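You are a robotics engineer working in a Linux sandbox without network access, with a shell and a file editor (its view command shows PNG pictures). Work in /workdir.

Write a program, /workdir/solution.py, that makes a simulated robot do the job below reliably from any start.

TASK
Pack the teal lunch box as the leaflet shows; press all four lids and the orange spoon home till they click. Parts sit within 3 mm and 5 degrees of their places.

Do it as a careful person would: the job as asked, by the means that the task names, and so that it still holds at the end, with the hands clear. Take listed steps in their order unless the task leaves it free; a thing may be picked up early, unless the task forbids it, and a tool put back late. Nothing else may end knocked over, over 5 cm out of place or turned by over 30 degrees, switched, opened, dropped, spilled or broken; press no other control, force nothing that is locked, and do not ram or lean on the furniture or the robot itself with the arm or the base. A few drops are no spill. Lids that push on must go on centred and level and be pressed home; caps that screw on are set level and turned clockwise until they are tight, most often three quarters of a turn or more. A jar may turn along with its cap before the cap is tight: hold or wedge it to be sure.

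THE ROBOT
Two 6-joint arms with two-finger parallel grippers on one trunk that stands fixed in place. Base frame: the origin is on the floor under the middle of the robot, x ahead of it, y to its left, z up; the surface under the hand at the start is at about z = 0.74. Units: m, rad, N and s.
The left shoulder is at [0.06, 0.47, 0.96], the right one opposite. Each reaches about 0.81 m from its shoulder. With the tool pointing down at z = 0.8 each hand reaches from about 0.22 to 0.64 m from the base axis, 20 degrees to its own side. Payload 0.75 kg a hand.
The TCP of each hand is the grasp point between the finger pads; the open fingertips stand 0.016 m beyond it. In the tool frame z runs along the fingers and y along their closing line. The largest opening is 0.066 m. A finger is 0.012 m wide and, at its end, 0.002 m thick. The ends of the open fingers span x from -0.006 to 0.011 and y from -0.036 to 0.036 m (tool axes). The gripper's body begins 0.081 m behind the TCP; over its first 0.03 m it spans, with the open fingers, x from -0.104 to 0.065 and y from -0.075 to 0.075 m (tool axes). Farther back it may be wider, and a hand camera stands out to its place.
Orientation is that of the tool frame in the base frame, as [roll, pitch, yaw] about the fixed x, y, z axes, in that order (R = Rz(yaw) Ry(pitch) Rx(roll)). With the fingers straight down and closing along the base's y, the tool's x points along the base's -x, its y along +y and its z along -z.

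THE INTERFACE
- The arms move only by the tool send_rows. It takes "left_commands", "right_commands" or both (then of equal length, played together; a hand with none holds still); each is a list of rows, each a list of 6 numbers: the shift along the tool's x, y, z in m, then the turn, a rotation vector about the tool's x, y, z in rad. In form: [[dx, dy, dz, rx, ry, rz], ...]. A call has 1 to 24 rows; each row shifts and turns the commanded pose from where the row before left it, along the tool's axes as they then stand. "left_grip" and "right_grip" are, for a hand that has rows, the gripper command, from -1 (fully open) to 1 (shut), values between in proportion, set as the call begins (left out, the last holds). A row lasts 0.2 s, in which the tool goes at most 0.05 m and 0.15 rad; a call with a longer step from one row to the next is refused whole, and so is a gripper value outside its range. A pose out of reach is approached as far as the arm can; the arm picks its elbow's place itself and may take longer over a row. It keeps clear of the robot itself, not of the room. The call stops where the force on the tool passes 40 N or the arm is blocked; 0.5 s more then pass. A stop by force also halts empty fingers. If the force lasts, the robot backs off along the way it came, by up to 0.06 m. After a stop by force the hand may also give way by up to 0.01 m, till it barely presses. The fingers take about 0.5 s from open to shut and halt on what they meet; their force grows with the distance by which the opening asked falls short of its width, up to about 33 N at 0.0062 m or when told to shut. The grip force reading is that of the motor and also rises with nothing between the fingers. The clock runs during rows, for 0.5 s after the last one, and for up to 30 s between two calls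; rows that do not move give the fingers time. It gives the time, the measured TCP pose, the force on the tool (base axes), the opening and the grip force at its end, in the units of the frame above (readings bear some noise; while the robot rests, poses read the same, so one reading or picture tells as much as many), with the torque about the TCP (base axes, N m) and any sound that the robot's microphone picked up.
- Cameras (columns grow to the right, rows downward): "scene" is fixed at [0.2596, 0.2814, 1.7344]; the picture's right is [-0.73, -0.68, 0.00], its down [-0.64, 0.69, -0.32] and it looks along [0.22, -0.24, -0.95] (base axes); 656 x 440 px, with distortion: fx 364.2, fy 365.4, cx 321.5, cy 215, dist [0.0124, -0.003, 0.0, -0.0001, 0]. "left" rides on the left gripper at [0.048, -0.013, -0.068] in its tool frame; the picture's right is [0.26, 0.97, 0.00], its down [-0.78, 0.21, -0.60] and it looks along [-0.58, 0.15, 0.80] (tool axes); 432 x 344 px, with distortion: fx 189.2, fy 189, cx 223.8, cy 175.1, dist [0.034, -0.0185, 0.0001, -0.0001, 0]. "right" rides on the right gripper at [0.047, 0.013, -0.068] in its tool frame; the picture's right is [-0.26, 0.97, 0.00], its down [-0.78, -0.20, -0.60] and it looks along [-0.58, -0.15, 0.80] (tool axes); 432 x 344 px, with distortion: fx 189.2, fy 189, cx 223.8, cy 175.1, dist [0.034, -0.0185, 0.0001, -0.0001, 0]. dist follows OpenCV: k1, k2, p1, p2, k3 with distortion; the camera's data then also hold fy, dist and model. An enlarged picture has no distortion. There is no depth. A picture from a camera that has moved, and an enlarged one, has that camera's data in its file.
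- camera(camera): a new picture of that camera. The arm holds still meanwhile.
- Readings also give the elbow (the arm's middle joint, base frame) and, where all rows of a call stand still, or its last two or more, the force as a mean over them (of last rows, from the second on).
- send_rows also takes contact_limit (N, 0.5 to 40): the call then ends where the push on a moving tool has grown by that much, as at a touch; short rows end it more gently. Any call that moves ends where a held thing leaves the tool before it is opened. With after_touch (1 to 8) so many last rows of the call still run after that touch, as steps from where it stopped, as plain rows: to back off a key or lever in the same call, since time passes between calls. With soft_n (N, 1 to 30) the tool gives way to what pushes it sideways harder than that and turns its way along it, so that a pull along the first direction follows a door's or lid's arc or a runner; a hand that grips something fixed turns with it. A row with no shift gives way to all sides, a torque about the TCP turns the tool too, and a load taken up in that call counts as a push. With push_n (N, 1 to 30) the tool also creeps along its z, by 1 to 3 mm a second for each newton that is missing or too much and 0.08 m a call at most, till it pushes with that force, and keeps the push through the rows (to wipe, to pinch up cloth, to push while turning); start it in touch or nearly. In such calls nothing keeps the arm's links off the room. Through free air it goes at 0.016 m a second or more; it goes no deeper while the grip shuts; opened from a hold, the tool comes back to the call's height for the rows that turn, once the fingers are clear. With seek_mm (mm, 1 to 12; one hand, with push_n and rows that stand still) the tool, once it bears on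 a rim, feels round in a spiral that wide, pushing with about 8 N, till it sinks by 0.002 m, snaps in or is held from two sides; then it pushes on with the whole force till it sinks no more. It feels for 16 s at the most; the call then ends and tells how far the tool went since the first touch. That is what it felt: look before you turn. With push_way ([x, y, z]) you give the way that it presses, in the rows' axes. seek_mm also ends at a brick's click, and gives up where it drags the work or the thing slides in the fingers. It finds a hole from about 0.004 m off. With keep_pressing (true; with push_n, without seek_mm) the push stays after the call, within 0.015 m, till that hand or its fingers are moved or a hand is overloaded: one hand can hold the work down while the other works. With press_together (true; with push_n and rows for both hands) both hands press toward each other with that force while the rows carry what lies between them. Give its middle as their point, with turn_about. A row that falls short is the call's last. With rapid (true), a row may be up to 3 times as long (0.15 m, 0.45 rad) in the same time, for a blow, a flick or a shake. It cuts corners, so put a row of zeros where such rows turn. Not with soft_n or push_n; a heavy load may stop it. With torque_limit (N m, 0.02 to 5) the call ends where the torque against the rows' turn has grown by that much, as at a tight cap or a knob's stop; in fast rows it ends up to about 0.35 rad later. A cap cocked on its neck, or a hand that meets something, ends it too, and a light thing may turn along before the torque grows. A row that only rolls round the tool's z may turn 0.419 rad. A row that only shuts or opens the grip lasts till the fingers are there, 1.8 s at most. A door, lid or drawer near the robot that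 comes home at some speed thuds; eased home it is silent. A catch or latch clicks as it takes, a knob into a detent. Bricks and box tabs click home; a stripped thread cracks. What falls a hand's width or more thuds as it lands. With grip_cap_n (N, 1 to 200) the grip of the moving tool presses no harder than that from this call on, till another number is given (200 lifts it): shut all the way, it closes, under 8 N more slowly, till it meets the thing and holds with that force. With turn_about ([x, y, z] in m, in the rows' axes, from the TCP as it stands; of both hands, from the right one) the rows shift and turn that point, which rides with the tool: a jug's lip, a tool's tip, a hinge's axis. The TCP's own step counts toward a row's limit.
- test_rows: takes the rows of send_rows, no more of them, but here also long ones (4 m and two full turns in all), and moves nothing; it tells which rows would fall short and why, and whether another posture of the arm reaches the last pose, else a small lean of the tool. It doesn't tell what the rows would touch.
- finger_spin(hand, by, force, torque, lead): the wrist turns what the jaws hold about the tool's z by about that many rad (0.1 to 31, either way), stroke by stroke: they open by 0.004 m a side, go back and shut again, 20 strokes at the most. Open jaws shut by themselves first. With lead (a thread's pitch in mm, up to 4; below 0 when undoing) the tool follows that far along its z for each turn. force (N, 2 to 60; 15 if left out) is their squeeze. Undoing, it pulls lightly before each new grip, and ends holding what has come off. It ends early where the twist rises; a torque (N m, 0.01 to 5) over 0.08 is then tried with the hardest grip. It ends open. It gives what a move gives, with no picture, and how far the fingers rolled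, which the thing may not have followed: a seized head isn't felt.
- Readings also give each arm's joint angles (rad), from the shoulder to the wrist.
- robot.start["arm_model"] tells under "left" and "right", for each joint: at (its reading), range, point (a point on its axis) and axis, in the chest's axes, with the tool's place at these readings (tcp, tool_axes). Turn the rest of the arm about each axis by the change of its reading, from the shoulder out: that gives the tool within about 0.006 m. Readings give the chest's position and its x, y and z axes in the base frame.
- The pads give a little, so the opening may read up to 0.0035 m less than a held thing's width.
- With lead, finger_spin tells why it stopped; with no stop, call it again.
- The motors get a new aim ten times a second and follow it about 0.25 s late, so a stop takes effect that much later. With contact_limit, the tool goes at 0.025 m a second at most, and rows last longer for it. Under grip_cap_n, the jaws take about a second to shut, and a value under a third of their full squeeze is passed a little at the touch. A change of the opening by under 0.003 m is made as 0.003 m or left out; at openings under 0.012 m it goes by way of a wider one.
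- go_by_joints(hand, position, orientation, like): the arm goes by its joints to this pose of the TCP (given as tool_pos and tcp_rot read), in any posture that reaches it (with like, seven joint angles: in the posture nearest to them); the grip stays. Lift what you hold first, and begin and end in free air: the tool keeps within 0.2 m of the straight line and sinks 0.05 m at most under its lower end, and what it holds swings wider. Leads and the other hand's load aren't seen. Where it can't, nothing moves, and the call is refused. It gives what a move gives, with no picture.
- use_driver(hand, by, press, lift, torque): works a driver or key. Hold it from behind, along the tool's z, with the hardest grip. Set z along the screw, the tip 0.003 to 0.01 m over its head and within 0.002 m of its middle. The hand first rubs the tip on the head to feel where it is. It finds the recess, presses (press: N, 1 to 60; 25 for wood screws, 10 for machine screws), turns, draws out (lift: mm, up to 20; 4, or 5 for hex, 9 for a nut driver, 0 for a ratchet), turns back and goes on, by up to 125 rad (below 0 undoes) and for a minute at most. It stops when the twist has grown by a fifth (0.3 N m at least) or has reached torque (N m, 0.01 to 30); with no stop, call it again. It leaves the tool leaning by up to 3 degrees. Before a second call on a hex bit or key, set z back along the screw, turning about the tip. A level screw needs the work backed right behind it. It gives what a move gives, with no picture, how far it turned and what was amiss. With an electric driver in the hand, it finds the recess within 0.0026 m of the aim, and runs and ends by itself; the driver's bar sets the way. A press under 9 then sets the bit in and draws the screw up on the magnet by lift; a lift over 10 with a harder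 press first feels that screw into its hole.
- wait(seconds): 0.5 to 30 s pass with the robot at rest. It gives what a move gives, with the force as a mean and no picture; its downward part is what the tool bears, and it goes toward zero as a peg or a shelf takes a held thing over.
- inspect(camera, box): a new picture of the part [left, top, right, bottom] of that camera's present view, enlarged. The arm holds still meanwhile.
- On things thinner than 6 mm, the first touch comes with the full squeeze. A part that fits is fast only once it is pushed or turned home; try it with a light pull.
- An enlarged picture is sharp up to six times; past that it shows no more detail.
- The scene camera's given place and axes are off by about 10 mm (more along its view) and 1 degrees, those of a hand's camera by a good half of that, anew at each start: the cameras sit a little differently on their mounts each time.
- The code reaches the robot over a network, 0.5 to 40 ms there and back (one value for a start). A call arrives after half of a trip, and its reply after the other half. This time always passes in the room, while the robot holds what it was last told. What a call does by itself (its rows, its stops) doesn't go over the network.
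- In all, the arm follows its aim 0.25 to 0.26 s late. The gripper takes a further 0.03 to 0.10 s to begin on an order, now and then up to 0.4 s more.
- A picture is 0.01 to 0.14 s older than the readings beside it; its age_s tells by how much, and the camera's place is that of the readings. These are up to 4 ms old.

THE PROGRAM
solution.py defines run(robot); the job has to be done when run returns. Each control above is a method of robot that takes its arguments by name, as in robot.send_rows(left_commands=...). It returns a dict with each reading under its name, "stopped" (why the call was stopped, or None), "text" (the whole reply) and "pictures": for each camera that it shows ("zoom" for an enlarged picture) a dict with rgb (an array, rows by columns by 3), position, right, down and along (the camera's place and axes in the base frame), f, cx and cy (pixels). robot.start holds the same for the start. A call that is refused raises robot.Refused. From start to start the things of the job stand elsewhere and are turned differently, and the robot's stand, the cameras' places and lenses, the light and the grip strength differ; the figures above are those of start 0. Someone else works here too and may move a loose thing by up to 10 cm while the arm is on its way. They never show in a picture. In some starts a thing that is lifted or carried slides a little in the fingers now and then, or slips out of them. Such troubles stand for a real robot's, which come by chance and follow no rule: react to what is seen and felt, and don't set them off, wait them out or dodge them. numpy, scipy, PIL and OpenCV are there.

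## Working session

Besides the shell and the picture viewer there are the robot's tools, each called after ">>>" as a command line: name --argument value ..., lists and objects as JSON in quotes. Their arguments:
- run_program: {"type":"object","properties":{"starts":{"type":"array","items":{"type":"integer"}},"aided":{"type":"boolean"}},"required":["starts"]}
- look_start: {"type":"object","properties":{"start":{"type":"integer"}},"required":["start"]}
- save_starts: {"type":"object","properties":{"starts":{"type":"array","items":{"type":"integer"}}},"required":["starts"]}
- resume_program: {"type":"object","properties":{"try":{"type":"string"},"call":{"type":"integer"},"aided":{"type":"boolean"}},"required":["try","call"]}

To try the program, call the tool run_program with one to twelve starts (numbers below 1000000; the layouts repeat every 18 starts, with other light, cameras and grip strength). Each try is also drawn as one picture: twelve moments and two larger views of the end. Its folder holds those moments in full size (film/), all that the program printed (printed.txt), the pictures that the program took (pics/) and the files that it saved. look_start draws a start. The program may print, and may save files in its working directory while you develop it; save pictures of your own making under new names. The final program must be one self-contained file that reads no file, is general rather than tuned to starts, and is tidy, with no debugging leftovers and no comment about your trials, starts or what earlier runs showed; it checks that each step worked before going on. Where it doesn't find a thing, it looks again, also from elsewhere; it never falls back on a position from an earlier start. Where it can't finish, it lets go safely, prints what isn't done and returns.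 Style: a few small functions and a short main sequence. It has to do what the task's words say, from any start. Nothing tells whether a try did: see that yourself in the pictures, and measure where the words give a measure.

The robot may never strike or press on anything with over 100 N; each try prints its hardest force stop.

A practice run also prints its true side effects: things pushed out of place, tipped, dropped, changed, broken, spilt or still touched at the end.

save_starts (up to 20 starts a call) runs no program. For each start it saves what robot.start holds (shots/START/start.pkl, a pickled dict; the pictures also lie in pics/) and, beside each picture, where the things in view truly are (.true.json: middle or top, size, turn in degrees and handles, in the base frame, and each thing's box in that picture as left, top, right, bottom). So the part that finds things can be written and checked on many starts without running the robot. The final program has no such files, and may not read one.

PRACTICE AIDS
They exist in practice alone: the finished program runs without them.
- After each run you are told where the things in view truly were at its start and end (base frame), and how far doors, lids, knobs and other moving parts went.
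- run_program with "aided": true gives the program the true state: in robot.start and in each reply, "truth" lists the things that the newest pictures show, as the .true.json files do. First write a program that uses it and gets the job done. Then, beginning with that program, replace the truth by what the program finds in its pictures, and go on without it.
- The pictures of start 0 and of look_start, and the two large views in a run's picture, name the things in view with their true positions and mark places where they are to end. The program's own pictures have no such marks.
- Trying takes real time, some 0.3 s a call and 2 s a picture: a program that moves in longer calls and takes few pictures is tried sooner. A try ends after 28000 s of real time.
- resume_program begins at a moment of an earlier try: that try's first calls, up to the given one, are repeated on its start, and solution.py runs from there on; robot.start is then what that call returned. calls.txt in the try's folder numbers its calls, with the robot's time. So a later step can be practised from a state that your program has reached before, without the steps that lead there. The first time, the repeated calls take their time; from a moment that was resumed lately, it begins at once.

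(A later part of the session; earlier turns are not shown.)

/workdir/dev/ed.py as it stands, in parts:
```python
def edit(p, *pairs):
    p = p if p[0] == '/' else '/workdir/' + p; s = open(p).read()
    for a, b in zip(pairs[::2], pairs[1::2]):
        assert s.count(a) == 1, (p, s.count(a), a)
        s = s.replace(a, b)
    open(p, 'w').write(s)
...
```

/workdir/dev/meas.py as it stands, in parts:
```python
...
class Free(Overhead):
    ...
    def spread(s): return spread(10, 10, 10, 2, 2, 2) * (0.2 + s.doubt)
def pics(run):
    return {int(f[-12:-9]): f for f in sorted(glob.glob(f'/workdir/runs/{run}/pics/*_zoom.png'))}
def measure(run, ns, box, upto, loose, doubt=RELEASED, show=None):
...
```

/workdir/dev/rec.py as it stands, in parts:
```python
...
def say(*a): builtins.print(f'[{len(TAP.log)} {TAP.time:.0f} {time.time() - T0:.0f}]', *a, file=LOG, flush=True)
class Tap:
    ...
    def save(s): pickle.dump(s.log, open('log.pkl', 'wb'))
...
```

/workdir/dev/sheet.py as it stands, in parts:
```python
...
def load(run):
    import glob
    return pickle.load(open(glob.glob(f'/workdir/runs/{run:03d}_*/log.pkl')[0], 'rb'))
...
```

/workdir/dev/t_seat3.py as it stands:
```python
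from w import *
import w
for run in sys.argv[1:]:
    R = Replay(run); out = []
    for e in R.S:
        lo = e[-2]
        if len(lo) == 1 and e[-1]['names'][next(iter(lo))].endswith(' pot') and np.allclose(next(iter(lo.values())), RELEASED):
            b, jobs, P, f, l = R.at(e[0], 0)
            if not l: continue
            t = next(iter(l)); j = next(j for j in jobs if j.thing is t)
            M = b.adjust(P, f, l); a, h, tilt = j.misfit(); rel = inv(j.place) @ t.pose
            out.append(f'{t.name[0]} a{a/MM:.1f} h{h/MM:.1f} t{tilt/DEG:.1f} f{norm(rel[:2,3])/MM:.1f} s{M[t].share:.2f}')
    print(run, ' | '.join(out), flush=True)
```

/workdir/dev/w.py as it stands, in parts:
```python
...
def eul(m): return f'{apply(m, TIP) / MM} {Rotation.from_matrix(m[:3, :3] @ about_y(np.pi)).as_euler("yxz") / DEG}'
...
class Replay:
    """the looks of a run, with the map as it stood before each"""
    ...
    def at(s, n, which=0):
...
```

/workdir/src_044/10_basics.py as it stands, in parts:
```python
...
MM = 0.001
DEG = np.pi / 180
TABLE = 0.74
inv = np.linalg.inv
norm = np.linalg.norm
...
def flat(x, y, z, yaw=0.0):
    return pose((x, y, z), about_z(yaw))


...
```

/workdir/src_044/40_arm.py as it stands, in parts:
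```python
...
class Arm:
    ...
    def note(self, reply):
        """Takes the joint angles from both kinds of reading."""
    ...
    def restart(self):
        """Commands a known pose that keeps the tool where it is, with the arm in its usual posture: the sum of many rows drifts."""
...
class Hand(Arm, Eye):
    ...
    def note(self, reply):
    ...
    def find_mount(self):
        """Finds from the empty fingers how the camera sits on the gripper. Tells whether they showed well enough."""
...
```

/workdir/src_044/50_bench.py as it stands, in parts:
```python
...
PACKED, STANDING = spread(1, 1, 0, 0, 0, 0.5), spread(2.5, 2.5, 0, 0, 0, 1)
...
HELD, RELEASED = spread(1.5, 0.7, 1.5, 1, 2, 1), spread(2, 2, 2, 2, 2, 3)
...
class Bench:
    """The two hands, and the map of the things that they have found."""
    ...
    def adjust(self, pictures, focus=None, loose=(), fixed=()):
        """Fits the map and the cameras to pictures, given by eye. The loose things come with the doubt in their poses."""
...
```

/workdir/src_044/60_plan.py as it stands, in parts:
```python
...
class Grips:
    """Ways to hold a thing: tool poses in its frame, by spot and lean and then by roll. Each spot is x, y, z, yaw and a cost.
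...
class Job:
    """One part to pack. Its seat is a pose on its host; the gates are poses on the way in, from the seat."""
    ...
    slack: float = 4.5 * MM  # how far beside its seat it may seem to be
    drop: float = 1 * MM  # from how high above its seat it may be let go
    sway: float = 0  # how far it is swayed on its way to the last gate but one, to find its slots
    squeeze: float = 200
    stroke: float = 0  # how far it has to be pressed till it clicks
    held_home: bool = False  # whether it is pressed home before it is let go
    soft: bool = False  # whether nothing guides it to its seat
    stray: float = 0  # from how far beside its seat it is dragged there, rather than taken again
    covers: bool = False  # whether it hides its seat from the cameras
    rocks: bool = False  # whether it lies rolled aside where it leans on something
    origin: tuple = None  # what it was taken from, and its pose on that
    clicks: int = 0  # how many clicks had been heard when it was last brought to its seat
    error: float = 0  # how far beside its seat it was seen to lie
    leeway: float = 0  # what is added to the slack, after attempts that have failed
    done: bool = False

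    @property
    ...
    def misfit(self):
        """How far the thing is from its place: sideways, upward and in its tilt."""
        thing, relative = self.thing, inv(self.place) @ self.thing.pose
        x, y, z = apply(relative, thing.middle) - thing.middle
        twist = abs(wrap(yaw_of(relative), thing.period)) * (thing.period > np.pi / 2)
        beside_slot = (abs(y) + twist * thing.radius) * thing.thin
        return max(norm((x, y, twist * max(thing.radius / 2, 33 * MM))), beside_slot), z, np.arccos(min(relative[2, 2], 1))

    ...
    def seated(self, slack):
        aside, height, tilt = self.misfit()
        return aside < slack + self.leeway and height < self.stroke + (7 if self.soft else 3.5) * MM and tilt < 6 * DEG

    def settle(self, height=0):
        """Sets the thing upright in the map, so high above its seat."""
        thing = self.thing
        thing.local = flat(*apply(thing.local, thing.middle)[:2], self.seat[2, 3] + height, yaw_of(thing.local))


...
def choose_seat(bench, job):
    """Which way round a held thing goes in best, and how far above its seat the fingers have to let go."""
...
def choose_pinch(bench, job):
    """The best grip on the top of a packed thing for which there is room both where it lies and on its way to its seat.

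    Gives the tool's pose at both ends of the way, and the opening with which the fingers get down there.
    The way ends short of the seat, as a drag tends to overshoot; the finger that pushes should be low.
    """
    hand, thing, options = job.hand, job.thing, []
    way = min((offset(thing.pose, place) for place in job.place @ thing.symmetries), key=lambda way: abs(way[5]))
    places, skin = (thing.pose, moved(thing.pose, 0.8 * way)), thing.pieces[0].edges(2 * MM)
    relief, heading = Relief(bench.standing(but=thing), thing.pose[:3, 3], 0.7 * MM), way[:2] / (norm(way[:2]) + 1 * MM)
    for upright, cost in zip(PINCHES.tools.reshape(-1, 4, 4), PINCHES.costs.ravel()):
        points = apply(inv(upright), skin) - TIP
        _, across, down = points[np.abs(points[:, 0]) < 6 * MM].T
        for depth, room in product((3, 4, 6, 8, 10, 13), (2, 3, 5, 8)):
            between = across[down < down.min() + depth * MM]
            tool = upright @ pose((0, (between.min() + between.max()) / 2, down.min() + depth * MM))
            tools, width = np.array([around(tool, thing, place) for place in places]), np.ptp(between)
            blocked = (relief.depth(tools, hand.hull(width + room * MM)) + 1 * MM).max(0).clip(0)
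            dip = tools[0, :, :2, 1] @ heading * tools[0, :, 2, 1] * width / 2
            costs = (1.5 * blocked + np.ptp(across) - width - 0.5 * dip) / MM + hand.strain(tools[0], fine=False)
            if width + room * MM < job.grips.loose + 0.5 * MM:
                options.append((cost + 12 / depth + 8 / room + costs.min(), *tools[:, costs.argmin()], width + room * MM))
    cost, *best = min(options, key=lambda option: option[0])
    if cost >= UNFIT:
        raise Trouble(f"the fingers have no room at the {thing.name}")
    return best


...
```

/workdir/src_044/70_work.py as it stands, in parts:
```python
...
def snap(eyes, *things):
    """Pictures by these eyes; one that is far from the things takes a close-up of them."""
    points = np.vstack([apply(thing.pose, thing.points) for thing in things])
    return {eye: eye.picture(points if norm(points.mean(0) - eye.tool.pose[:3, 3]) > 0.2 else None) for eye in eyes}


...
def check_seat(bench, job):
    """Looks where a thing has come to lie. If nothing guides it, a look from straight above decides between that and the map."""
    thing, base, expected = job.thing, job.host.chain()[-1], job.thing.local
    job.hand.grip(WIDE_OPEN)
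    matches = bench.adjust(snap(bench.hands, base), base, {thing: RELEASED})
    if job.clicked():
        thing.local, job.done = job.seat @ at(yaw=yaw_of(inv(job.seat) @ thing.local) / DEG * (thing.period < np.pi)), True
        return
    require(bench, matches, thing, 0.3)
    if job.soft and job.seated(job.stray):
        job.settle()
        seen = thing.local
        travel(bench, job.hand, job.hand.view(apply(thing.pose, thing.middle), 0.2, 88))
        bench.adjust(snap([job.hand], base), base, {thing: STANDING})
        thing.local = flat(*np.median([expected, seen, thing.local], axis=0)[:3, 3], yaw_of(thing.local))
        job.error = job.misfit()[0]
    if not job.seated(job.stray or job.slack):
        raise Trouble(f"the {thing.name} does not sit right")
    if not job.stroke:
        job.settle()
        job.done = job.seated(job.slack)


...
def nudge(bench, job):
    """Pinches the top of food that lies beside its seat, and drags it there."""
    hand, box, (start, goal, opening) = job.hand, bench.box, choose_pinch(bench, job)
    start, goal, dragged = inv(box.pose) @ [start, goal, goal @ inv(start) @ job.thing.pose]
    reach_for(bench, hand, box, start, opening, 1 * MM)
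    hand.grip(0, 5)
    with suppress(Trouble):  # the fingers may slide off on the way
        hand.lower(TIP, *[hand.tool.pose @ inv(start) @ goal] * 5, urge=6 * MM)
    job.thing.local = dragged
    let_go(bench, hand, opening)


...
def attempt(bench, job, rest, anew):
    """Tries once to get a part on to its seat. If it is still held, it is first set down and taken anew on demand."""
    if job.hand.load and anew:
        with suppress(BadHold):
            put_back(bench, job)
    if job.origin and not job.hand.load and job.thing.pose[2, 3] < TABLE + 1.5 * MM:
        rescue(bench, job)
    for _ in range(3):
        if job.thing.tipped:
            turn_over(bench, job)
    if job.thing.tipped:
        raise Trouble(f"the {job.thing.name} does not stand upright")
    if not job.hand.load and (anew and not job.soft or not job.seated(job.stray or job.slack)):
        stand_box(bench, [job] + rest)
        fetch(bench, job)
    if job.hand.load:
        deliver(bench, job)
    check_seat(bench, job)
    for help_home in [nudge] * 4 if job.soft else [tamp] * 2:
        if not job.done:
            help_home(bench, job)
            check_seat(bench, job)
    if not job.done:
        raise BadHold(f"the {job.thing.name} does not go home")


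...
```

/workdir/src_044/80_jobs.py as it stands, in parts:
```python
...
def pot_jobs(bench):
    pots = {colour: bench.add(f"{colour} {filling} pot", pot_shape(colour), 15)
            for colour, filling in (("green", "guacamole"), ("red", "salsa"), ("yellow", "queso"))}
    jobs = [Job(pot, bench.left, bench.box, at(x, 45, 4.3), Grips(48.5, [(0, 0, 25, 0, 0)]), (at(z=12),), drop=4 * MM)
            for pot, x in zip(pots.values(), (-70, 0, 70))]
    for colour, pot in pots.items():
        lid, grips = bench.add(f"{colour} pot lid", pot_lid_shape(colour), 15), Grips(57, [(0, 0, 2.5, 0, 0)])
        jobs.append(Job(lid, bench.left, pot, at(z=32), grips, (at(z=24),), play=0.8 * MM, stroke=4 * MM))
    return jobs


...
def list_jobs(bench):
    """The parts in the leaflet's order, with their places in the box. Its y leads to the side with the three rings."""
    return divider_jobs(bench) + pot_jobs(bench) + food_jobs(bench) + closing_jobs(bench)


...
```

```bash
cd /workdir && export OMP_NUM_THREADS=1; cd dev; (python3 t_seat3.py 039_start{136..141} 037_start{124..129} > /tmp/a.txt 2>&1 &) ; timeout 300 python3 t_seat3.py 039_start{142..147} 037_start{130..135} 2>&1 | tail -14; sleep 3; tail -14 /tmp/a.txt; cd ..; ./p <<'EOF'
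from meas import *
S = []
measure('044_start167', [771], (380, 25, -89.5), 12, [9, 10, 11], STANDING, S)
measure('044_start167', [837], (380, 25, -89.5), 13, [9, 10, 11, 12], STANDING, S)
save(S)
EOF
```

```text
039_start142 g a1.2 h0.2 t0.7 f1.2 s0.60 | r a1.2 h1.0 t1.1 f1.2 s0.71 | y a0.7 h1.0 t1.1 f1.0 s0.74
039_start143 g a1.1 h0.4 t1.4 f0.7 s0.77 | r a1.3 h0.6 t0.6 f1.3 s0.79 | y a0.3 h0.6 t0.9 f0.7 s0.81
039_start144 g a2.1 h-0.5 t0.5 f1.9 s0.58 | r a1.3 h0.9 t0.6 f1.4 s0.73 | y a0.9 h1.1 t0.5 f1.0 s0.74
039_start145 g a1.8 h-0.2 t0.3 f1.8 s0.63 | r a1.1 h0.3 t0.2 f1.1 s0.80 | y a1.5 h0.8 t0.9 f1.3 s0.78
039_start146 g a1.2 h0.2 t0.2 f1.2 s0.50 | r a1.2 h0.7 t0.8 f1.0 s0.81 | y a1.5 h0.1 t0.5 f1.6 s0.78
039_start147 g a0.5 h-0.1 t0.3 f0.6 s0.71 | r a1.1 h1.1 t0.3 f1.1 s0.79 | y a1.3 h1.0 t0.5 f1.4 s0.79
Traceback (most recent call last):
  File "/workdir/dev/t_seat3.py", line 4, in <module>
    R = Replay(run); out = []
  File "/workdir/dev/w.py", line 30, in __init__
    s.L = pickle.load(open(f'/workdir/runs/{run}/log.pkl', 'rb')); s.S = pickle.load(open(f'/workdir/runs/{run}/states.pkl', 'rb'))
                      ~~~~^^^^^^^^^^^^^^^^^^^^^^^^^^^^^^^^^^^^^^
FileNotFoundError: [Errno 2] No such file or directory: '/workdir/runs/037_start130/log.pkl'
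039_start136 g a1.4 h-0.0 t0.3 f1.5 s0.68 | r a1.2 h0.6 t0.4 f1.3 s0.81 | y a1.2 h0.3 t0.8 f1.4 s0.75
039_start137 g a1.3 h0.5 t1.8 f1.1 s0.63 | r a1.8 h0.4 t0.6 f2.1 s0.76 | y a1.2 h0.5 t0.6 f1.0 s0.73
039_start138 g a0.9 h0.3 t0.2 f0.8 s0.62 | r a0.8 h1.0 t0.6 f0.7 s0.82 | y a1.4 h0.5 t1.1 f1.6 s0.80
039_start139 g a0.6 h0.3 t1.0 f0.2 s0.70 | r a1.0 h0.8 t1.1 f1.0 s0.77 | y a0.8 h0.6 t0.6 f0.8 s0.83
039_start140 g a1.0 h0.4 t0.5 f0.8 s0.75 | r a1.3 h0.8 t0.2 f1.3 s0.83 | y a1.6 h0.3 t1.5 f2.1 s0.73
039_start141 g a0.5 h0.6 t0.5 f0.4 s0.67 | r a0.8 h0.9 t0.1 f0.8 s0.85 | y a0.5 h0.5 t0.7 f0.3 s0.80
Traceback (most recent call last):
  File "/workdir/dev/t_seat3.py", line 4, in <module>
    R = Replay(run); out = []
  File "/workdir/dev/w.py", line 30, in __init__
    s.L = pickle.load(open(f'/workdir/runs/{run}/log.pkl', 'rb')); s.S = pickle.load(open(f'/workdir/runs/{run}/states.pkl', 'rb'))
                      ~~~~^^^^^^^^^^^^^^^^^^^^^^^^^^^^^^^^^^^^^^
FileNotFoundError: [Errno 2] No such file or directory: '/workdir/runs/037_start124/log.pkl'
044_start167 [771] box 0.59 foibur d[ 0.8 -0.8  0. ] lean[0. 0.] yaw-0.4 s0.74 | foibur d[ 0.1 -0.   0. ] lean[0. 0.] yaw0.0 s0.70 | bluicepac d[0.1 0.1 0. ] lean[0. 0.] yaw-0.0 s0.72
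044_start167 [837] box 0.58 foibur d[ 0.8 -0.3  0. ] lean[0. 0.] yaw-0.0 s0.65 | foibur d[0.5 0.4 0. ] lean[0. 0.] yaw-0.2 s0.66 | bluicepac d[0.6 0.7 0. ] lean[0. 0.] yaw0.1 s0.75 | man d[ 0.2 -2.1  0. ] lean[0. 0.] yaw0.0 s0.84
```

View /workdir/pics/a.png

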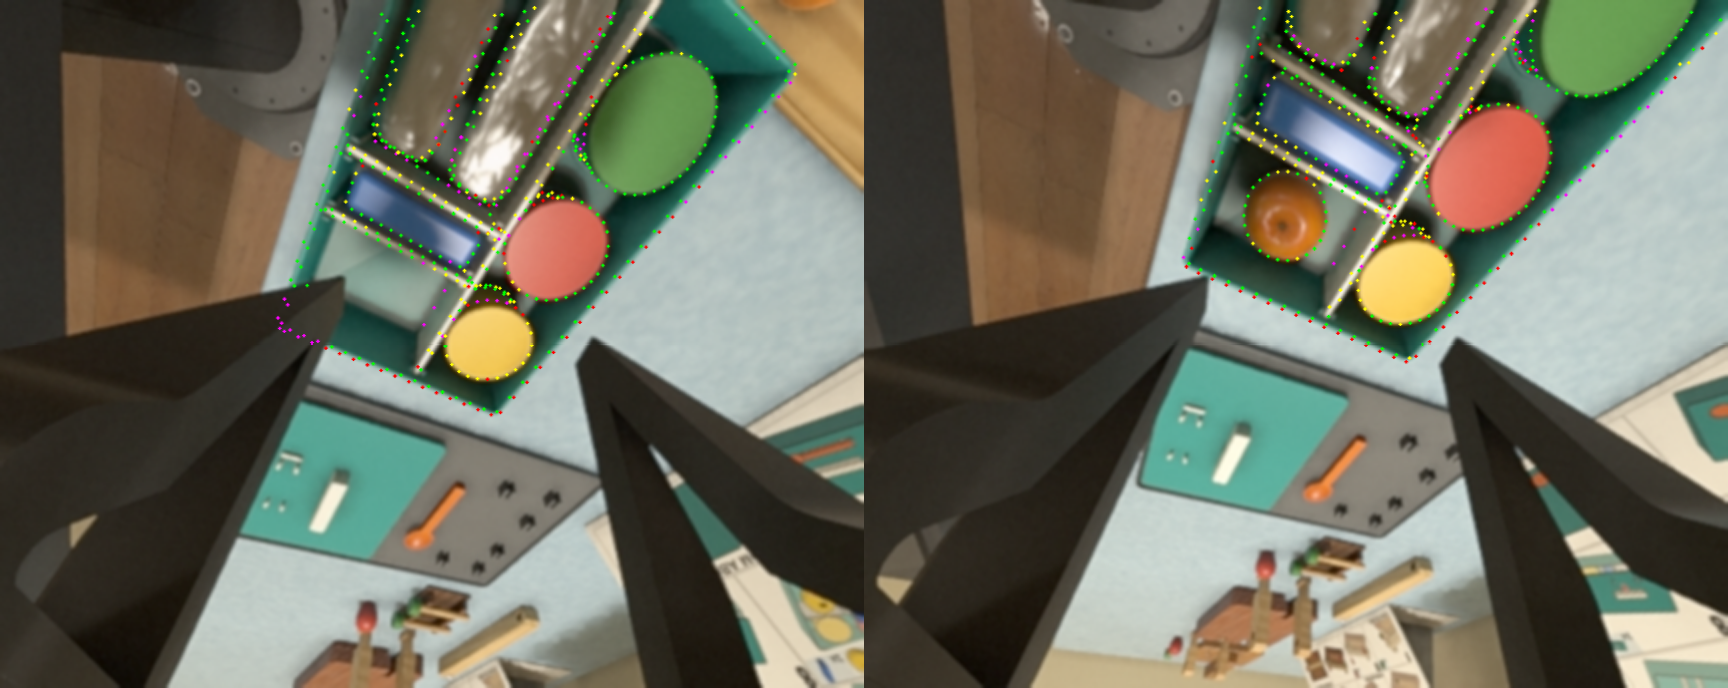

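```bash
cd /workdir && cat > dev/t_seat4.py <<'EOF'
from w import *
import w
for run in sys.argv[1:]:
    R = Replay(run); out = []
    for i, e in enumerate(R.S):
        lo = e[-2]
        if len(lo) == 1 and e[-1]['names'][next(iter(lo))].endswith(' pot') and np.allclose(next(iter(lo.values())), RELEASED):
            n = max(x[0] for x in R.S if x[0] < e[0]); b, jobs, P, f, l = R.at(n, 0)
            t = b.left.load; j = next(j for j in jobs if j.thing is t)
            M = b.adjust(P, f, l); a, h, tilt = j.misfit(); rel = inv(j.place) @ t.pose
            out.append(f'{t.name[0]} a{a/MM:.1f} h{h/MM:.1f} t{tilt/DEG:.1f} f{norm(rel[:2,3])/MM:.1f} rise{choose_seat(b, j)[1]/MM:.1f}')
    print(run, ' | '.join(out), flush=True)
EOF
export OMP_NUM_THREADS=1; cd dev; (python3 t_seat4.py 039_start{136..141} > /tmp/a.txt 2>&1 &) ; timeout 300 python3 t_seat4.py 039_start{142..147} 2>&1 | tail -14; sleep 2; tail -14 /tmp/a.txt; cd ..; ./p <<'EOF'
from meas import *
S = []
print([n for n in pics('044_start163') if 335 < n < 365])
P = [n for n in pics('044_start163') if 335 < n < 361]
for a, c in zip(P[::2], P[1::2]): measure('044_start163', [a, c], (341, 15, -95), 6, [5], spread(2,2,12,2,2,0), S)
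save(S[-4:])
EOF
```

```text
039_start142 g a1.0 h0.1 t1.6 f1.4 rise0.0 | r a1.1 h1.1 t1.0 f1.1 rise0.0 | y a0.7 h0.5 t0.3 f0.8 rise0.0
039_start143 g a1.6 h0.4 t0.1 f1.5 rise0.3 | r a0.8 h0.5 t0.7 f0.8 rise0.0 | y a1.3 h0.8 t1.0 f0.9 rise0.0
039_start144 g a0.4 h0.4 t1.1 f0.6 rise0.0 | r a0.6 h0.7 t1.1 f0.8 rise0.0 | y a1.6 h0.5 t0.3 f1.7 rise0.0
039_start145 g a0.4 h0.5 t0.4 f0.3 rise0.0 | r a2.6 h1.7 t1.7 f2.5 rise0.0 | y a0.6 h-0.2 t0.7 f0.3 rise0.0
039_start146 g a1.0 h0.6 t0.4 f0.9 rise0.0 | r a1.3 h0.2 t1.0 f1.4 rise0.0 | y a0.7 h0.1 t0.2 f0.7 rise0.0
039_start147 g a0.9 h0.1 t0.7 f0.6 rise0.0 | r a1.5 h1.4 t0.6 f1.3 rise0.0 | y a0.7 h0.7 t0.4 f0.7 rise0.0
039_start136 g a1.8 h-0.3 t0.9 f2.1 rise0.0 | r a1.1 h0.5 t1.0 f1.4 rise0.0 | y a0.9 h-0.3 t0.5 f1.1 rise0.0
039_start137 g a1.8 h0.7 t1.0 f1.4 rise0.3 | r a1.0 h0.1 t0.4 f0.9 rise0.0 | y a1.9 h1.4 t1.3 f2.1 rise0.0
039_start138 g a0.8 h0.5 t0.4 f0.6 rise0.8 | r a0.4 h0.7 t1.3 f0.9 rise0.0 | y a1.3 h0.8 t0.8 f1.5 rise0.3
039_start139 g a1.0 h0.8 t0.7 f0.8 rise0.0 | r a0.5 h0.5 t0.6 f0.5 rise0.0 | y a0.5 h-0.1 t0.2 f0.4 rise0.0
039_start140 g a1.9 h2.6 t1.1 f2.3 rise0.0 | r a0.5 h1.0 t1.1 f0.3 rise0.0 | y a1.5 h0.6 t0.5 f1.6 rise0.0
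039_start141 g a0.7 h0.5 t1.4 f0.3 rise0.3 | r a0.3 h1.5 t0.6 f0.5 rise0.0 | y a1.4 h0.5 t0.5 f1.5 rise0.0
[340, 341, 345, 346, 350, 351, 354, 355, 361, 362]
044_start163 [340, 341] box 0.69 yelquepot d[0. 0. 0.] lean[0. 0.] yaw0.0 s0.01
044_start163 [345, 346] box 0.60 yelquepot d[ 0.5  1.4 23.6] lean[-1.6 -0.5] yaw0.0 s0.65
044_start163 [350, 351] box 0.61 yelquepot d[-0.2 -0.9 10.5] lean[ 0.4 -0.6] yaw-0.0 s0.42
044_start163 [354, 355] box 0.52 yelquepot d[1.2 0.  0.5] lean[-0.1 -0.2] yaw0.0 s0.45
```

```bash
cd /workdir && cat > dev/tops.py <<'EOF'
import glob, json, cv2, numpy as np, sys
def tops(run):
    ims = []
    for d in sorted(glob.glob(f'/workdir/runs/{run}_start*')):
        fs = sorted(glob.glob(d + '/pics/*_zoom.png')); best = None
        for f in fs:
            j = json.load(open(f[:-4] + '.json')); p = j['position']
            if p[1] < -0.1 and 1.0 < p[2] < 1.1 and p[0] < 0.25: best = f   # the right hand's watching view
        im = cv2.resize(cv2.imread(best), (486, 387), interpolation=cv2.INTER_AREA); im = np.clip(im.astype(float) * 1.35, 0, 255).astype(np.uint8)
        fs2 = [f for f in fs if f < best]
        ims.append((d[-3:], best))
    return ims
def lastleft(run):
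    ims = []
    for d in sorted(glob.glob(f'/workdir/runs/{run}_start*')):
        best = None
        for f in sorted(glob.glob(d + '/pics/*_zoom.png')):
            j = json.load(open(f[:-4] + '.json')); p = j['position']
            if p[1] > -0.15 and 0.94 < p[2] < 1.01 and 0.2 < p[0] < 0.52: best = best if False else f; seen = True
            if p[1] < -0.1 and p[2] < 0.86 and int(f[-12:-9]) > 550: break
        im = cv2.resize(cv2.imread(best), (486, 387), interpolation=cv2.INTER_AREA); cv2.putText(im, d[-3:] + ' ' + best[-12:-9], (5, 380), 0, 0.8, (0, 255, 255), 2); ims.append(im)
    while len(ims) % 4: ims.append(ims[0] * 0)
    cv2.imwrite('/workdir/pics/a.png', np.vstack([np.hstack(ims[i:i + 4]) for i in range(0, len(ims), 4)]))
EOF
./p <<'EOF'
from tops import *
lastleft('044')
EOF
cat dev/e_mishap.py | head -60; grep -n "def run\|limit\|def wrap\|TAP" dev/rec.py | head -30
```

```text
def main(R):
    g = globals(); rng = np.random.default_rng(int(abs(R.start['left_tool_pos'][0]) * 1e4 + abs(R.start['right_tool_pos'][1]) * 1e7))
    R.limit = 950; bench = Bench(R); jobs = list_jobs(bench); survey(bench, jobs)
    real, seen = g['deliver'], {}
    def deliver2(b, job):
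        if job not in jobs or not job.soft: return real(b, job)
        n = seen[job] = seen.get(job, 0) + 1; k = jobs.index(job); hand = job.hand
        if k == 99 and n == 1:
            say('FAULT tip ice')
            tip = apply(hand.tool.pose, TIP); s = rng.choice((-1, 1))
            hand.go(about(tip, turn(hand.tool.pose[:3, 0] * s * 33 * DEG)) @ hand.tool.pose)
            hand.grip(WIDE_OPEN); hand.grip(WIDE_OPEN)
            raise Trouble('slipped (made)')
        if n > 1: return real(b, job)
        if k in (9, 10) and rng.random() < 0.5:
            off = at(rng.uniform(-3, 3), rng.uniform(-2, 8) * (1 if k == 9 else -0.5), 0, rng.uniform(-3, 3))
            say('FAULT drop', off[:2, 3] / MM, yaw_of(off) / DEG)
            watch(b, b.other(hand))
            hover = job.place @ off @ choose_seat(b, job)[0] @ inv(job.thing.local)
            travel(b, hand, above(b, hand, hover, 25 * MM, 32 * MM)); check_load(b, job)
            goal = above(b, hand, hover, 6 * MM, 6 * MM)
            hand.approach(raised(goal, 12 * MM), goal, goal, apply(job.thing.local, job.thing.middle), 2 * MM)
            hand.grip(WIDE_OPEN)
            raise Trouble('slipped (made)')
        off = {9: at(rng.uniform(-3, 3), rng.uniform(3, 7), 0, rng.uniform(-3, 3)), 10: at(rng.uniform(-3.5, 3.5), -rng.uniform(2, 5), 0, rng.uniform(-3, 3)),
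               11: at(rng.choice((-1, 1)) * rng.uniform(3, 5), rng.uniform(-2, 2)), 12: at(*(rng.uniform(3.5, 6) * about_z(rng.uniform(0, 7))[:2, 0]))}[k]
        say('FAULT offset', off[:2, 3] / MM, yaw_of(off) / DEG)
        real(b, replace(job, seat=job.seat @ off))
    g['deliver'] = deliver2
    todo = jobs[:3] + jobs[9:13]
    for number, job in enumerate(todo):
        R.tag = job.thing.name
        try: pack(bench, job, todo[number + 1:])
        except Trouble as t:
            say('GIVEUP', t)
            if job.hand.load: set_down(bench, job)
    for hand in bench.hands: watch(bench, hand)
    bench.adjust(snap([bench.overhead], bench.box))
5:LOG = open('log.txt', 'w'); U = spread(1, 1, 1, 1, 1, 1); TAP = None; T0 = time.time()
7:def say(*a): builtins.print(f'[{len(TAP.log)} {TAP.time:.0f} {time.time() - T0:.0f}]', *a, file=LOG, flush=True)
11:        s.r = robot; s.start = robot.start; s.Refused = robot.Refused; s.log = [('start', {}, dict(robot.start), None)]; s.tag = None; s.truth = {}; s.time = 0; s.limit = 2600; s.seen = {}; s.see(robot.start)
16:            if s.time > s.limit: raise TimeoutError
41:        c = [x for x in TAP.truth if x['name'] == t.name] or getattr(TAP, 'seen', {}).get(t.name) if t is host else [x for x in TAP.truth if x['name'] == t.name]
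50:    return f'true {m[:3, 3] / MM} yaw {yaw_of(m) / DEG:.0f} tilt {[x.get("tilt") for x in TAP.truth if x["name"] == thing.name]} map-true {(e - m)[:3, 3] / MM}'
54:        before = {h: h.tool.local for h in pictures}; n = len(TAP.log); STATES.append((n, TAP.tag, [h.side for h in pictures], focus and b.kit.index(focus), {b.kit.index(k): v for k, v in dict(loose).items()}, state(b)))
64:        n = len(TAP.log); swoop(h, top, goal, spot, wrist); say('  swoop', len(TAP.log) - n, offset(goal @ pose(spot), h.read @ pose(spot)) / U, 'dq', (h.q[3:] - wrist) * 1000)
76:        r = h.read; n = len(TAP.log); ok = press(h, *a, **k); say('  press', offset(r, h.read) / U, ' '.join('%.1f:%.0f%s' % ((x[2][h.side + '_tool_pos'][2] - r[2, 3]) / MM, x[2][h.side + '_force'][2], '*' * bool(x[2].get('heard'))) for x in TAP.log[n:])); return ok
96:        grip(h, w, *a); say(f'  grip {h.side[0]} {w / MM:.1f} -> {h.width / MM:.1f}', TAP.log[-1][2][h.side + '_grip_force'])
116:def run(robot):
117:    global TAP
118:    TAP = Tap(robot); spy()
119:    try: main(TAP)
121:    finally: TAP.save(); pickle.dump(STATES, open('states.pkl', 'wb')); say('cpu', time.process_time())
```

View /workdir/pics/a.png

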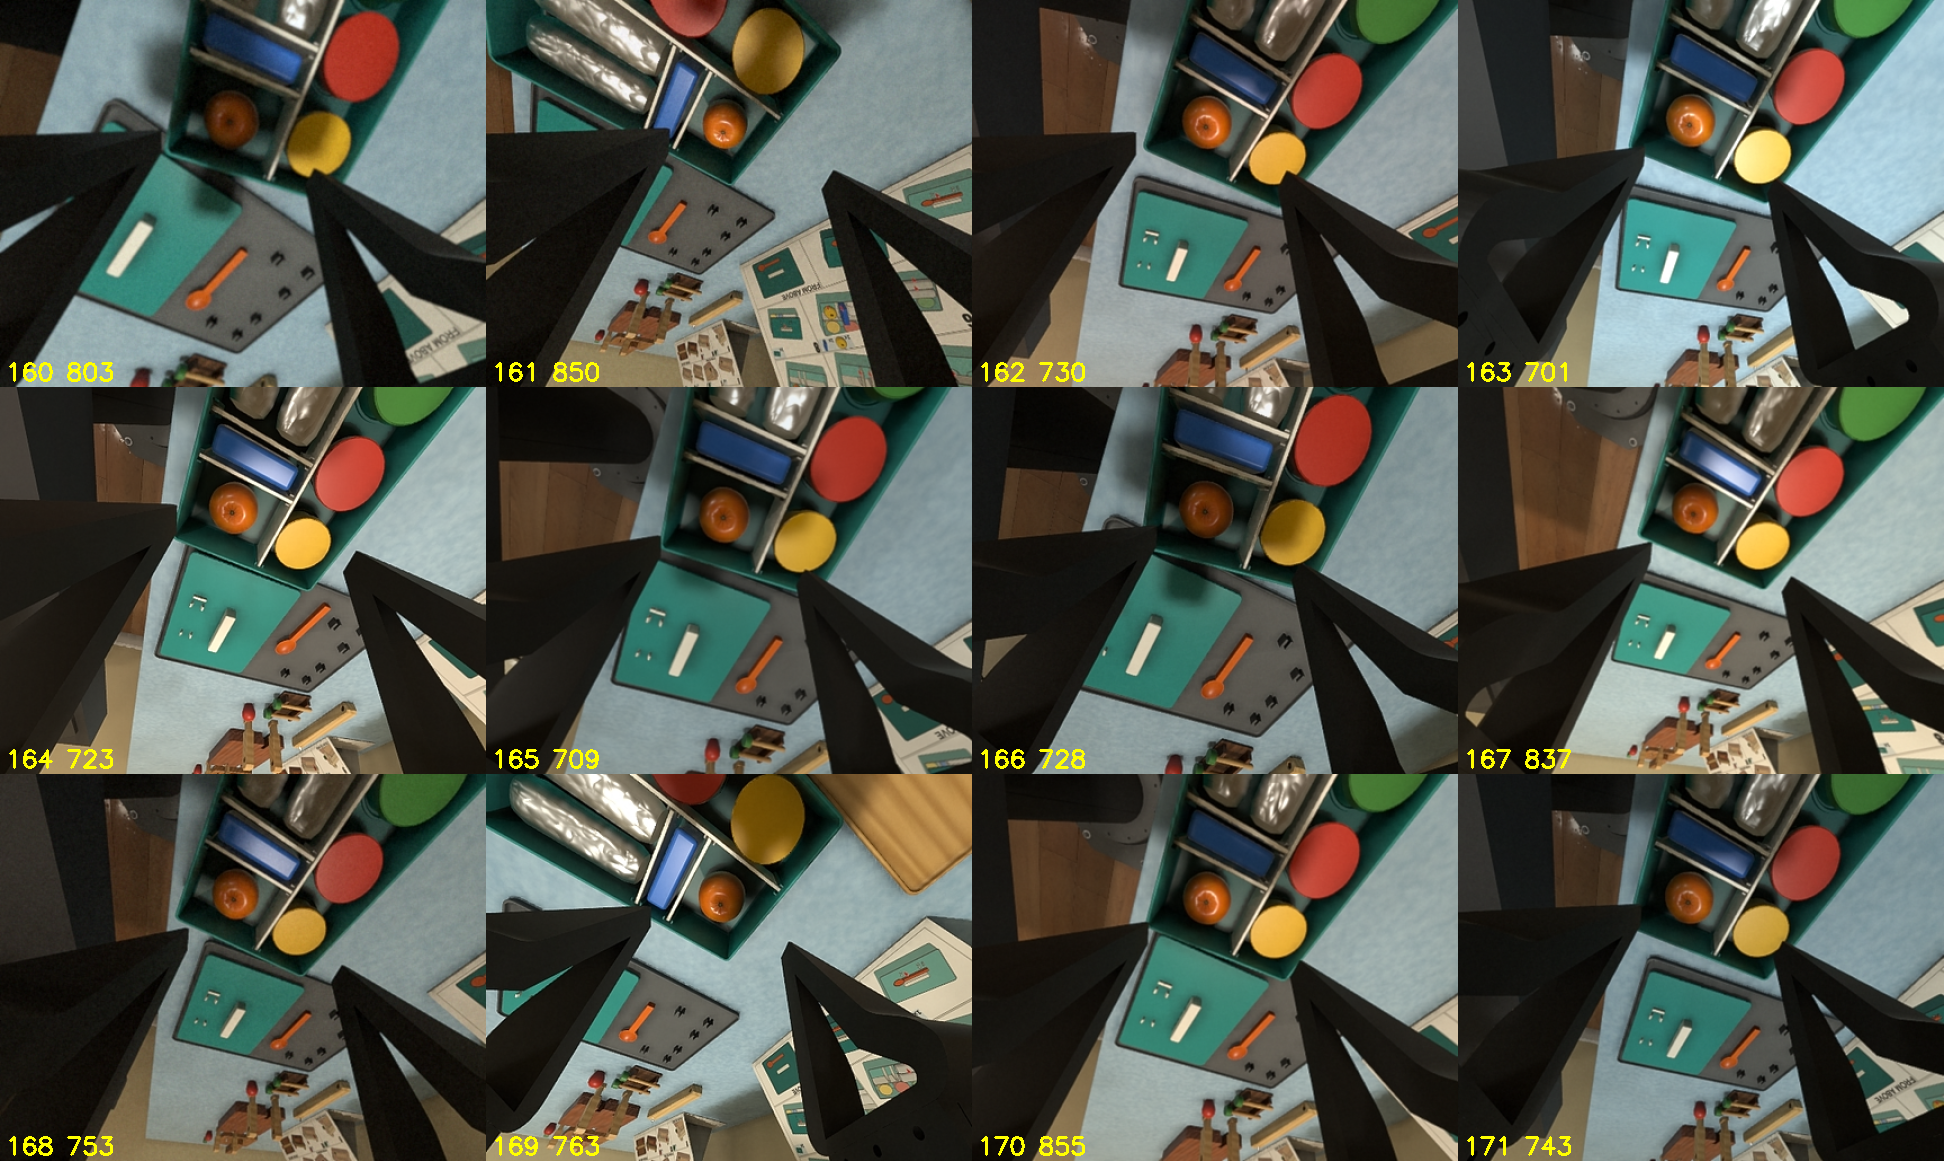

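```bash
cd /workdir && cat dev/rs.py | head -40; sed -n 1,36p dev/rec.py; sed -n 112,122p dev/rec.py; sed -n 355,364p runs/044_start163/calls.txt
```

```text
class Replay:
    """the looks of a run, with the map as it stood before each"""
    def __init__(s, run):
        s.L = pickle.load(open(f'/workdir/runs/{run}/log.pkl', 'rb')); s.S = pickle.load(open(f'/workdir/runs/{run}/states.pkl', 'rb'))
    def at(s, n, which=0):
        e = [x for x in s.S if x[0] == n][which]; st = e[-1]
        class F: start = s.L[0][2]
        b = Bench(F); jobs = list_jobs(b)
        for nm in st['names'][len(b.kit):]:
            if nm == 'surroundings': b.add(nm, surroundings_shape(*((228, 1) if b.kit[-1].name == 'board' else (268, -1))))
            else: b.add(nm, tray_shape(*((228, 'wood') if nm == 'board' else (268, 'dark'))), 180)
        fr = b.kit + [f for h in (*b.hands, b.overhead) for f in (h.tool, h.camera)]; b.overhead.doubt = st.get('over', 1); b.trays = [t for t in b.kit if t.name in ('board', 'tray')]
        for h, d in zip(b.hands, st['hands']):
            h.__dict__.update(d); h.load = b.kit[d['load']] if d['load'] is not None else None; h.read = h.forward(h.q); h.forearm.local = d.get('arm', h.forearm.local)
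            for f, w in zip(h.fingers, (1, -1)): f.local = pose((0, w * h.width / 2, 0))
        for f, (l, p, fo) in zip(fr, st['frames']): f.local, f.parent, f.found = l, fr[p] if p is not None else None, fo
        P = {}
        for side in e[2]:
            h = getattr(b, side.replace('scene', 'overhead')); r = [x[2] for x in s.L[:n] if x[0] == 'inspect' and x[1]['camera'] == side][-1]; P[h] = Picture(r['pictures']['zoom'], h.camera)
        class T: truth = ([x[2]['truth'] for x in s.L[:n] if x[2].get('truth')] or [[]])[-1]; log = []; time = 0
        focus = b.kit[e[3]] if len(e) > 5 and e[3] is not None else None
        return b, jobs, P, focus, {b.kit[k]: v for k, v in e[-2].items()}
def resumed(R, run, n):
    """the bench of an earlier run at its look n, on the live robot"""
    Q = Replay(run); b, jobs, P, focus, loose = Q.at(n); b.robot.robot = R; R.log += [('pad', {}, {}, None)] * (n - len(R.log)); R.log[0] = Q.L[0]
    for e in Q.L[n - 3:n]: R.see(e[2])
    b.adjust(P, focus, loose); del Q
    return b, jobs


import pickle, time, os, traceback
np.set_printoptions(precision=2, suppress=True, linewidth=220)
LOG = open('log.txt', 'w'); U = spread(1, 1, 1, 1, 1, 1); TAP = None; T0 = time.time()
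import builtins
def say(*a): builtins.print(f'[{len(TAP.log)} {TAP.time:.0f} {time.time() - T0:.0f}]', *a, file=LOG, flush=True)
class Tap:
    """records every call"""
    def __init__(s, robot):
        s.r = robot; s.start = robot.start; s.Refused = robot.Refused; s.log = [('start', {}, dict(robot.start), None)]; s.tag = None; s.truth = {}; s.time = 0; s.limit = 2600; s.seen = {}; s.see(robot.start)
    def see(s, r):
        if r.get('truth'): s.truth = r['truth']; s.seen.update({x['name']: [x] for x in s.truth})
    def __getattr__(s, name):
        def f(**kw):
            if s.time > s.limit: raise TimeoutError
            r = getattr(s.r, name)(**kw); s.log.append((name, kw, r, s.tag)); s.see(r); s.time = r.get('time', s.time)
            odd = {k: v for k, v in r.items() if v is not None and ('out of reach' in k or not k.startswith(('left', 'right', 'chest'))) and 'times;' not in k and 'allow a turn' not in k and 'so far' not in k and k not in ('text', 'truth', 'pictures', 'time')}
            if odd or any(w in r.get('text', '') for w in ('click', 'thud', 'sound', 'heard')): say('   !!', odd, [l for l in r['text'].split('\n') if any(w in l for w in ('click', 'thud', 'sound', 'heard'))])
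            return r
        return f
    def save(s): pickle.dump(s.log, open('log.pkl', 'wb'))
def overlay(P, bodies, scene, k=2, reach=2, gamma=0.75):
    im = (255 * (np.clip(P.rgb, 0, 255) / 255) ** gamma).astype(np.uint8)
    im = cv2.resize(im, None, fx=k, fy=k, interpolation=cv2.INTER_CUBIC)
    for l in trace(P, bodies, scene, fine=True):
        e, c = find_edges(P, l, reach); j = (np.abs(e) + 99 * (c == 0)).argmin(1); m, c = e[np.arange(len(j)), j], c[np.arange(len(j)), j]; px = P.project(apply(l.body.pose, l.points))[0]
        for u, mm, cc in zip(px, m, c):
            col = (0, 255, 0) if cc > 0 and abs(mm) < 0.6 else (255, 255, 0) if cc > 0 and abs(mm) < 1.3 else (255, 0, 0) if cc > 0 else (255, 0, 255)
            cv2.circle(im, tuple(np.round(((u + .5) * k - .5) * 8).astype(int)), 9, col, -1, cv2.LINE_AA, 3)
    return im
def short(n): return ''.join(w[:3] for w in n.split())
def state(b):
    fr = b.kit + [f for h in (*b.hands, b.overhead) for f in (h.tool, h.camera)]
    return dict(frames=[(f.local.copy(), fr.index(f.parent) if f.parent else None, f.found) for f in fr], names=[t.name for t in b.kit], over=b.overhead.doubt,
                hands=[dict(bias=h.bias.copy(), memories=h.memories[-1:], doubt=h.doubt, q=h.q.copy(), width=h.width, load=b.kit.index(h.load) if h.load else None, arm=h.forearm.local, trim=h.trim.copy(), command=h.command.copy()) for h in b.hands])
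    g = globals(); pk = g['pack']
    def pk2(b, job, rest): R.tag = job.thing.name; return pk(b, job, rest)
    g['pack'] = pk2
    real_run(R)
def run(robot):
    global TAP
    TAP = Tap(robot); spy()
    try: main(TAP)
    except Exception: say(traceback.format_exc())
    finally: TAP.save(); pickle.dump(STATES, open('states.pkl', 'wb')); say('cpu', time.process_time())
355 558.0 s send_rows
356 558.1 s inspect
357 558.1 s inspect
358 560.0 s send_rows
359 561.9 s send_rows
360 565.1 s send_rows
361 566.0 s send_rows
362 566.7 s send_rows
363 567.6 s send_rows
364 568.5 s send_rows
```

>>> save_starts --starts '[163]'

```text
shots/163: start.pkl, pics/000_scene.true.json, pics/000_right.true.json, pics/000_left.true.json
```

```bash
cd /workdir && ./p <<'EOF'
from ed import *
edit('src/60_plan.py',
"""    covers: bool = False  # whether it hides""",
"""    perch: float = np.inf  # from what height on it rests on the edge of its seat, and is dragged in
    covers: bool = False  # whether it hides""",
"""        aside, height, tilt = self.misfit()
        return aside < slack + self.leeway and height < self.stroke + (7 if self.soft else 3.5) * MM and tilt < 6 * DEG
""",
"""        (aside, height, tilt), vagueness = self.misfit(), 2 if self.soft else 1
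        return aside < slack + self.leeway and height < self.stroke + 3.5 * MM * vagueness and tilt < 6 * DEG * vagueness
""",
"""            if width + room * MM < job.grips.loose + 0.5 * MM:
""",
"""            if width + room * MM < 1.16 * job.grips.width:
""")
edit('src/70_work.py',
"""        job.settle()
        job.done = job.seated(job.slack)
""",
"""        perched = job.misfit()[1] > job.perch + job.leeway
        job.settle()
        job.done = job.seated(job.slack) and not perched
""",
"""[nudge] * 4 if job.soft else [tamp] * 2:""", """[tamp] * 2 if job.stroke else [nudge] * 4:""",
'''"""Pinches the top of food that lies beside its seat, and drags it there."""''', '''"""Pinches the top of a thing that lies beside its seat, and drags it there."""''')
edit('src/80_jobs.py',
"""    jobs = [Job(pot, bench.left, bench.box, at(x, 45, 4.3), Grips(48.5, [(0, 0, 25, 0, 0)]), (at(z=12),), drop=4 * MM)
            for pot, x in zip(pots.values(), (-70, 0, 70))]
""",
"""    grips = Grips(48.5, [(0, 0, 25, 0, 0)])
    jobs = [Job(pot, bench.left, bench.box, at(x, 45, 4.3), grips, (at(z=12),), drop=4 * MM, perch=1.7 * MM)
            for pot, x in zip(pots.values(), (-70, 0, 70))]
""")
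EOF
grep -n " 498\.\| 497\.\| 499\." runs/044_start163/calls.txt
cat > dev/e_perch.py <<'EOF'

def main(R):
    class F: start = pickle.load(open('/workdir/shots/163/start.pkl', 'rb'))
    bench = Bench(F); bench.robot.robot = R; jobs = list_jobs(bench)
    for hand in bench.hands: hand.note(R.start); hand.restart()
    for hand in bench.hands: say('mount', hand.find_mount())
    bench.box.local, bench.box.found = flat(0.341, 0.015, TABLE, -95 * DEG), True
    for j in jobs[:6]: j.thing.local, j.thing.parent, j.thing.found = j.seat, j.host, True
    for _ in range(2):
        for hand in bench.hands: bench.adjust(snap([hand], bench.box))
    job = jobs[5]; job.clicks = bench.robot.clicks
    def tell(): say('STATE', job.done, [x for x in R.truth if 'queso' in x['name'] or x['name'] == bench.box.name])
    check_seat(bench, job); tell()
    for _ in range(3):
        nudge(bench, job); check_seat(bench, job); tell()
        if job.done and _: break
EOF
./p <<'EOF'
from w import *
R = Replay('039_start143'); b, jobs, P, f, l = R.at(max(x[0] for x in R.S if x[0] < 420), -1)
for j in jobs[:6]: j.thing.local, j.thing.parent, j.thing.found = j.seat, j.host, True
for j in jobs[6:9]: j.thing.found = False
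for h in b.hands: h.load = None
for k in (5, 4, 3):
    j = jobs[k]
    for d in ((2.7, 1.5), (-2, -2)):
        j.thing.local = at(*d) @ j.seat; s, g, o = choose_pinch(b, j); print(j.thing.name, d, eul(inv(b.box.pose) @ s), 'open %.1f' % (o / MM))
    j.thing.found = False
EOF
./mk dev/e_perch.py
```

```text
317:317 498.2 s send_rows
318:318 498.2 s inspect
319:319 498.3 s inspect
yellow queso pot (2.7, 1.5) [72.96 46.96 32.82] [-12.   0.  60.] open 55.0
yellow queso pot (-2, -2) [68.14 42.49 32.82] [-12.   0. -75.] open 55.0
red salsa pot (2.7, 1.5) [ 2.7 46.5 31.3] [ -0.   0. -75.] open 55.0
red salsa pot (-2, -2) [-2.  43.  31.3] [ -0.   0. -60.] open 55.0
green guacamole pot (2.7, 1.5) [-67.3  46.5  34.3] [ -0.   0. -60.] open 55.0
green guacamole pot (-2, -2) [-72.   43.   36.3] [ -0.   0. -60.] open 55.0
```

>>> resume_program --try "044_start163" --call 317 --aided true

```text
start 163: the program ran to its end; ended at 561 s after 57 calls; force stops 0; side effects: none; picture: runs/046_start163/film.png
truly, at the start (base frame, m): teal lunch box middle [0.48, -0.001, 0.769], turned -92.0 degrees; long divider middle [0.503, -0.289, 0.767], turned -87.0 degrees; short divider middle [0.556, -0.225, 0.767], turned -87.0 degrees; short divider middle [0.564, -0.345, 0.767], turned -87.0 degrees; green guacamole pot middle [0.577, 0.184, 0.764], turned 0.0 degrees; red salsa pot middle [0.564, 0.325, 0.764], turned 89.0 degrees; yellow queso pot middle [0.577, 0.26, 0.764], turned 0.0 degrees; foil burrito middle [0.407, 0.304, 0.762], turned -90.0 degrees; foil burrito middle [0.332, 0.303, 0.762], turned -90.0 degrees; blue ice pack middle [0.322, 0.19, 0.766], turned 0.0 degrees; mandarin middle [0.409, 0.191, 0.762], turned 0.0 degrees; green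 pot lid middle [0.493, 0.259, 0.749], turned 0.0 degrees; red pot lid middle [0.493, 0.183, 0.749], turned 0.0 degrees; yellow pot lid middle [0.492, 0.335, 0.749], turned 0.0 degrees; lunch box lid middle [0.34, -0.298, 0.757], turned -87.0 degrees; orange spoon middle [0.459, -0.292, 0.749], turned -87.0 degrees
truly, at the end (base frame, m): teal lunch box middle [0.341, 0.014, 0.769], turned -95.0 degrees; long divider middle [0.351, 0.013, 0.767], turned -95.0 degrees; short divider middle [0.305, -0.021, 0.767], turned 175.0 degrees; short divider middle [0.308, 0.01, 0.767], turned 175.0 degrees; green guacamole pot middle [0.392, 0.08, 0.764], turned 38.0 degrees; red salsa pot middle [0.386, 0.009, 0.764], turned 85.0 degrees; yellow queso pot middle [0.378, -0.059, 0.764], turned 9.0 degrees; foil burrito middle [0.406, 0.304, 0.762], turned -90.0 degrees; foil burrito middle [0.331, 0.303, 0.762], turned -90.0 degrees; blue ice pack middle [0.322, 0.19, 0.766], turned 0.0 degrees; mandarin middle [0.409, 0.191, 0.762], turned 0.0 degrees; green pot lid middle [0.493, 0.259, 0.749], turned 0.0 degrees; red pot lid middle [0.493, 0.183, 0.749], turned 0.0 degrees; yellow pot lid middle [0.492, 0.335, 0.749], turned 0.0 degrees; lunch box lid middle [0.341, -0.298, 0.757], turned -87.0 degrees; orange spoon middle [0.46, -0.292, 0.749], turned -87.0 degrees
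```

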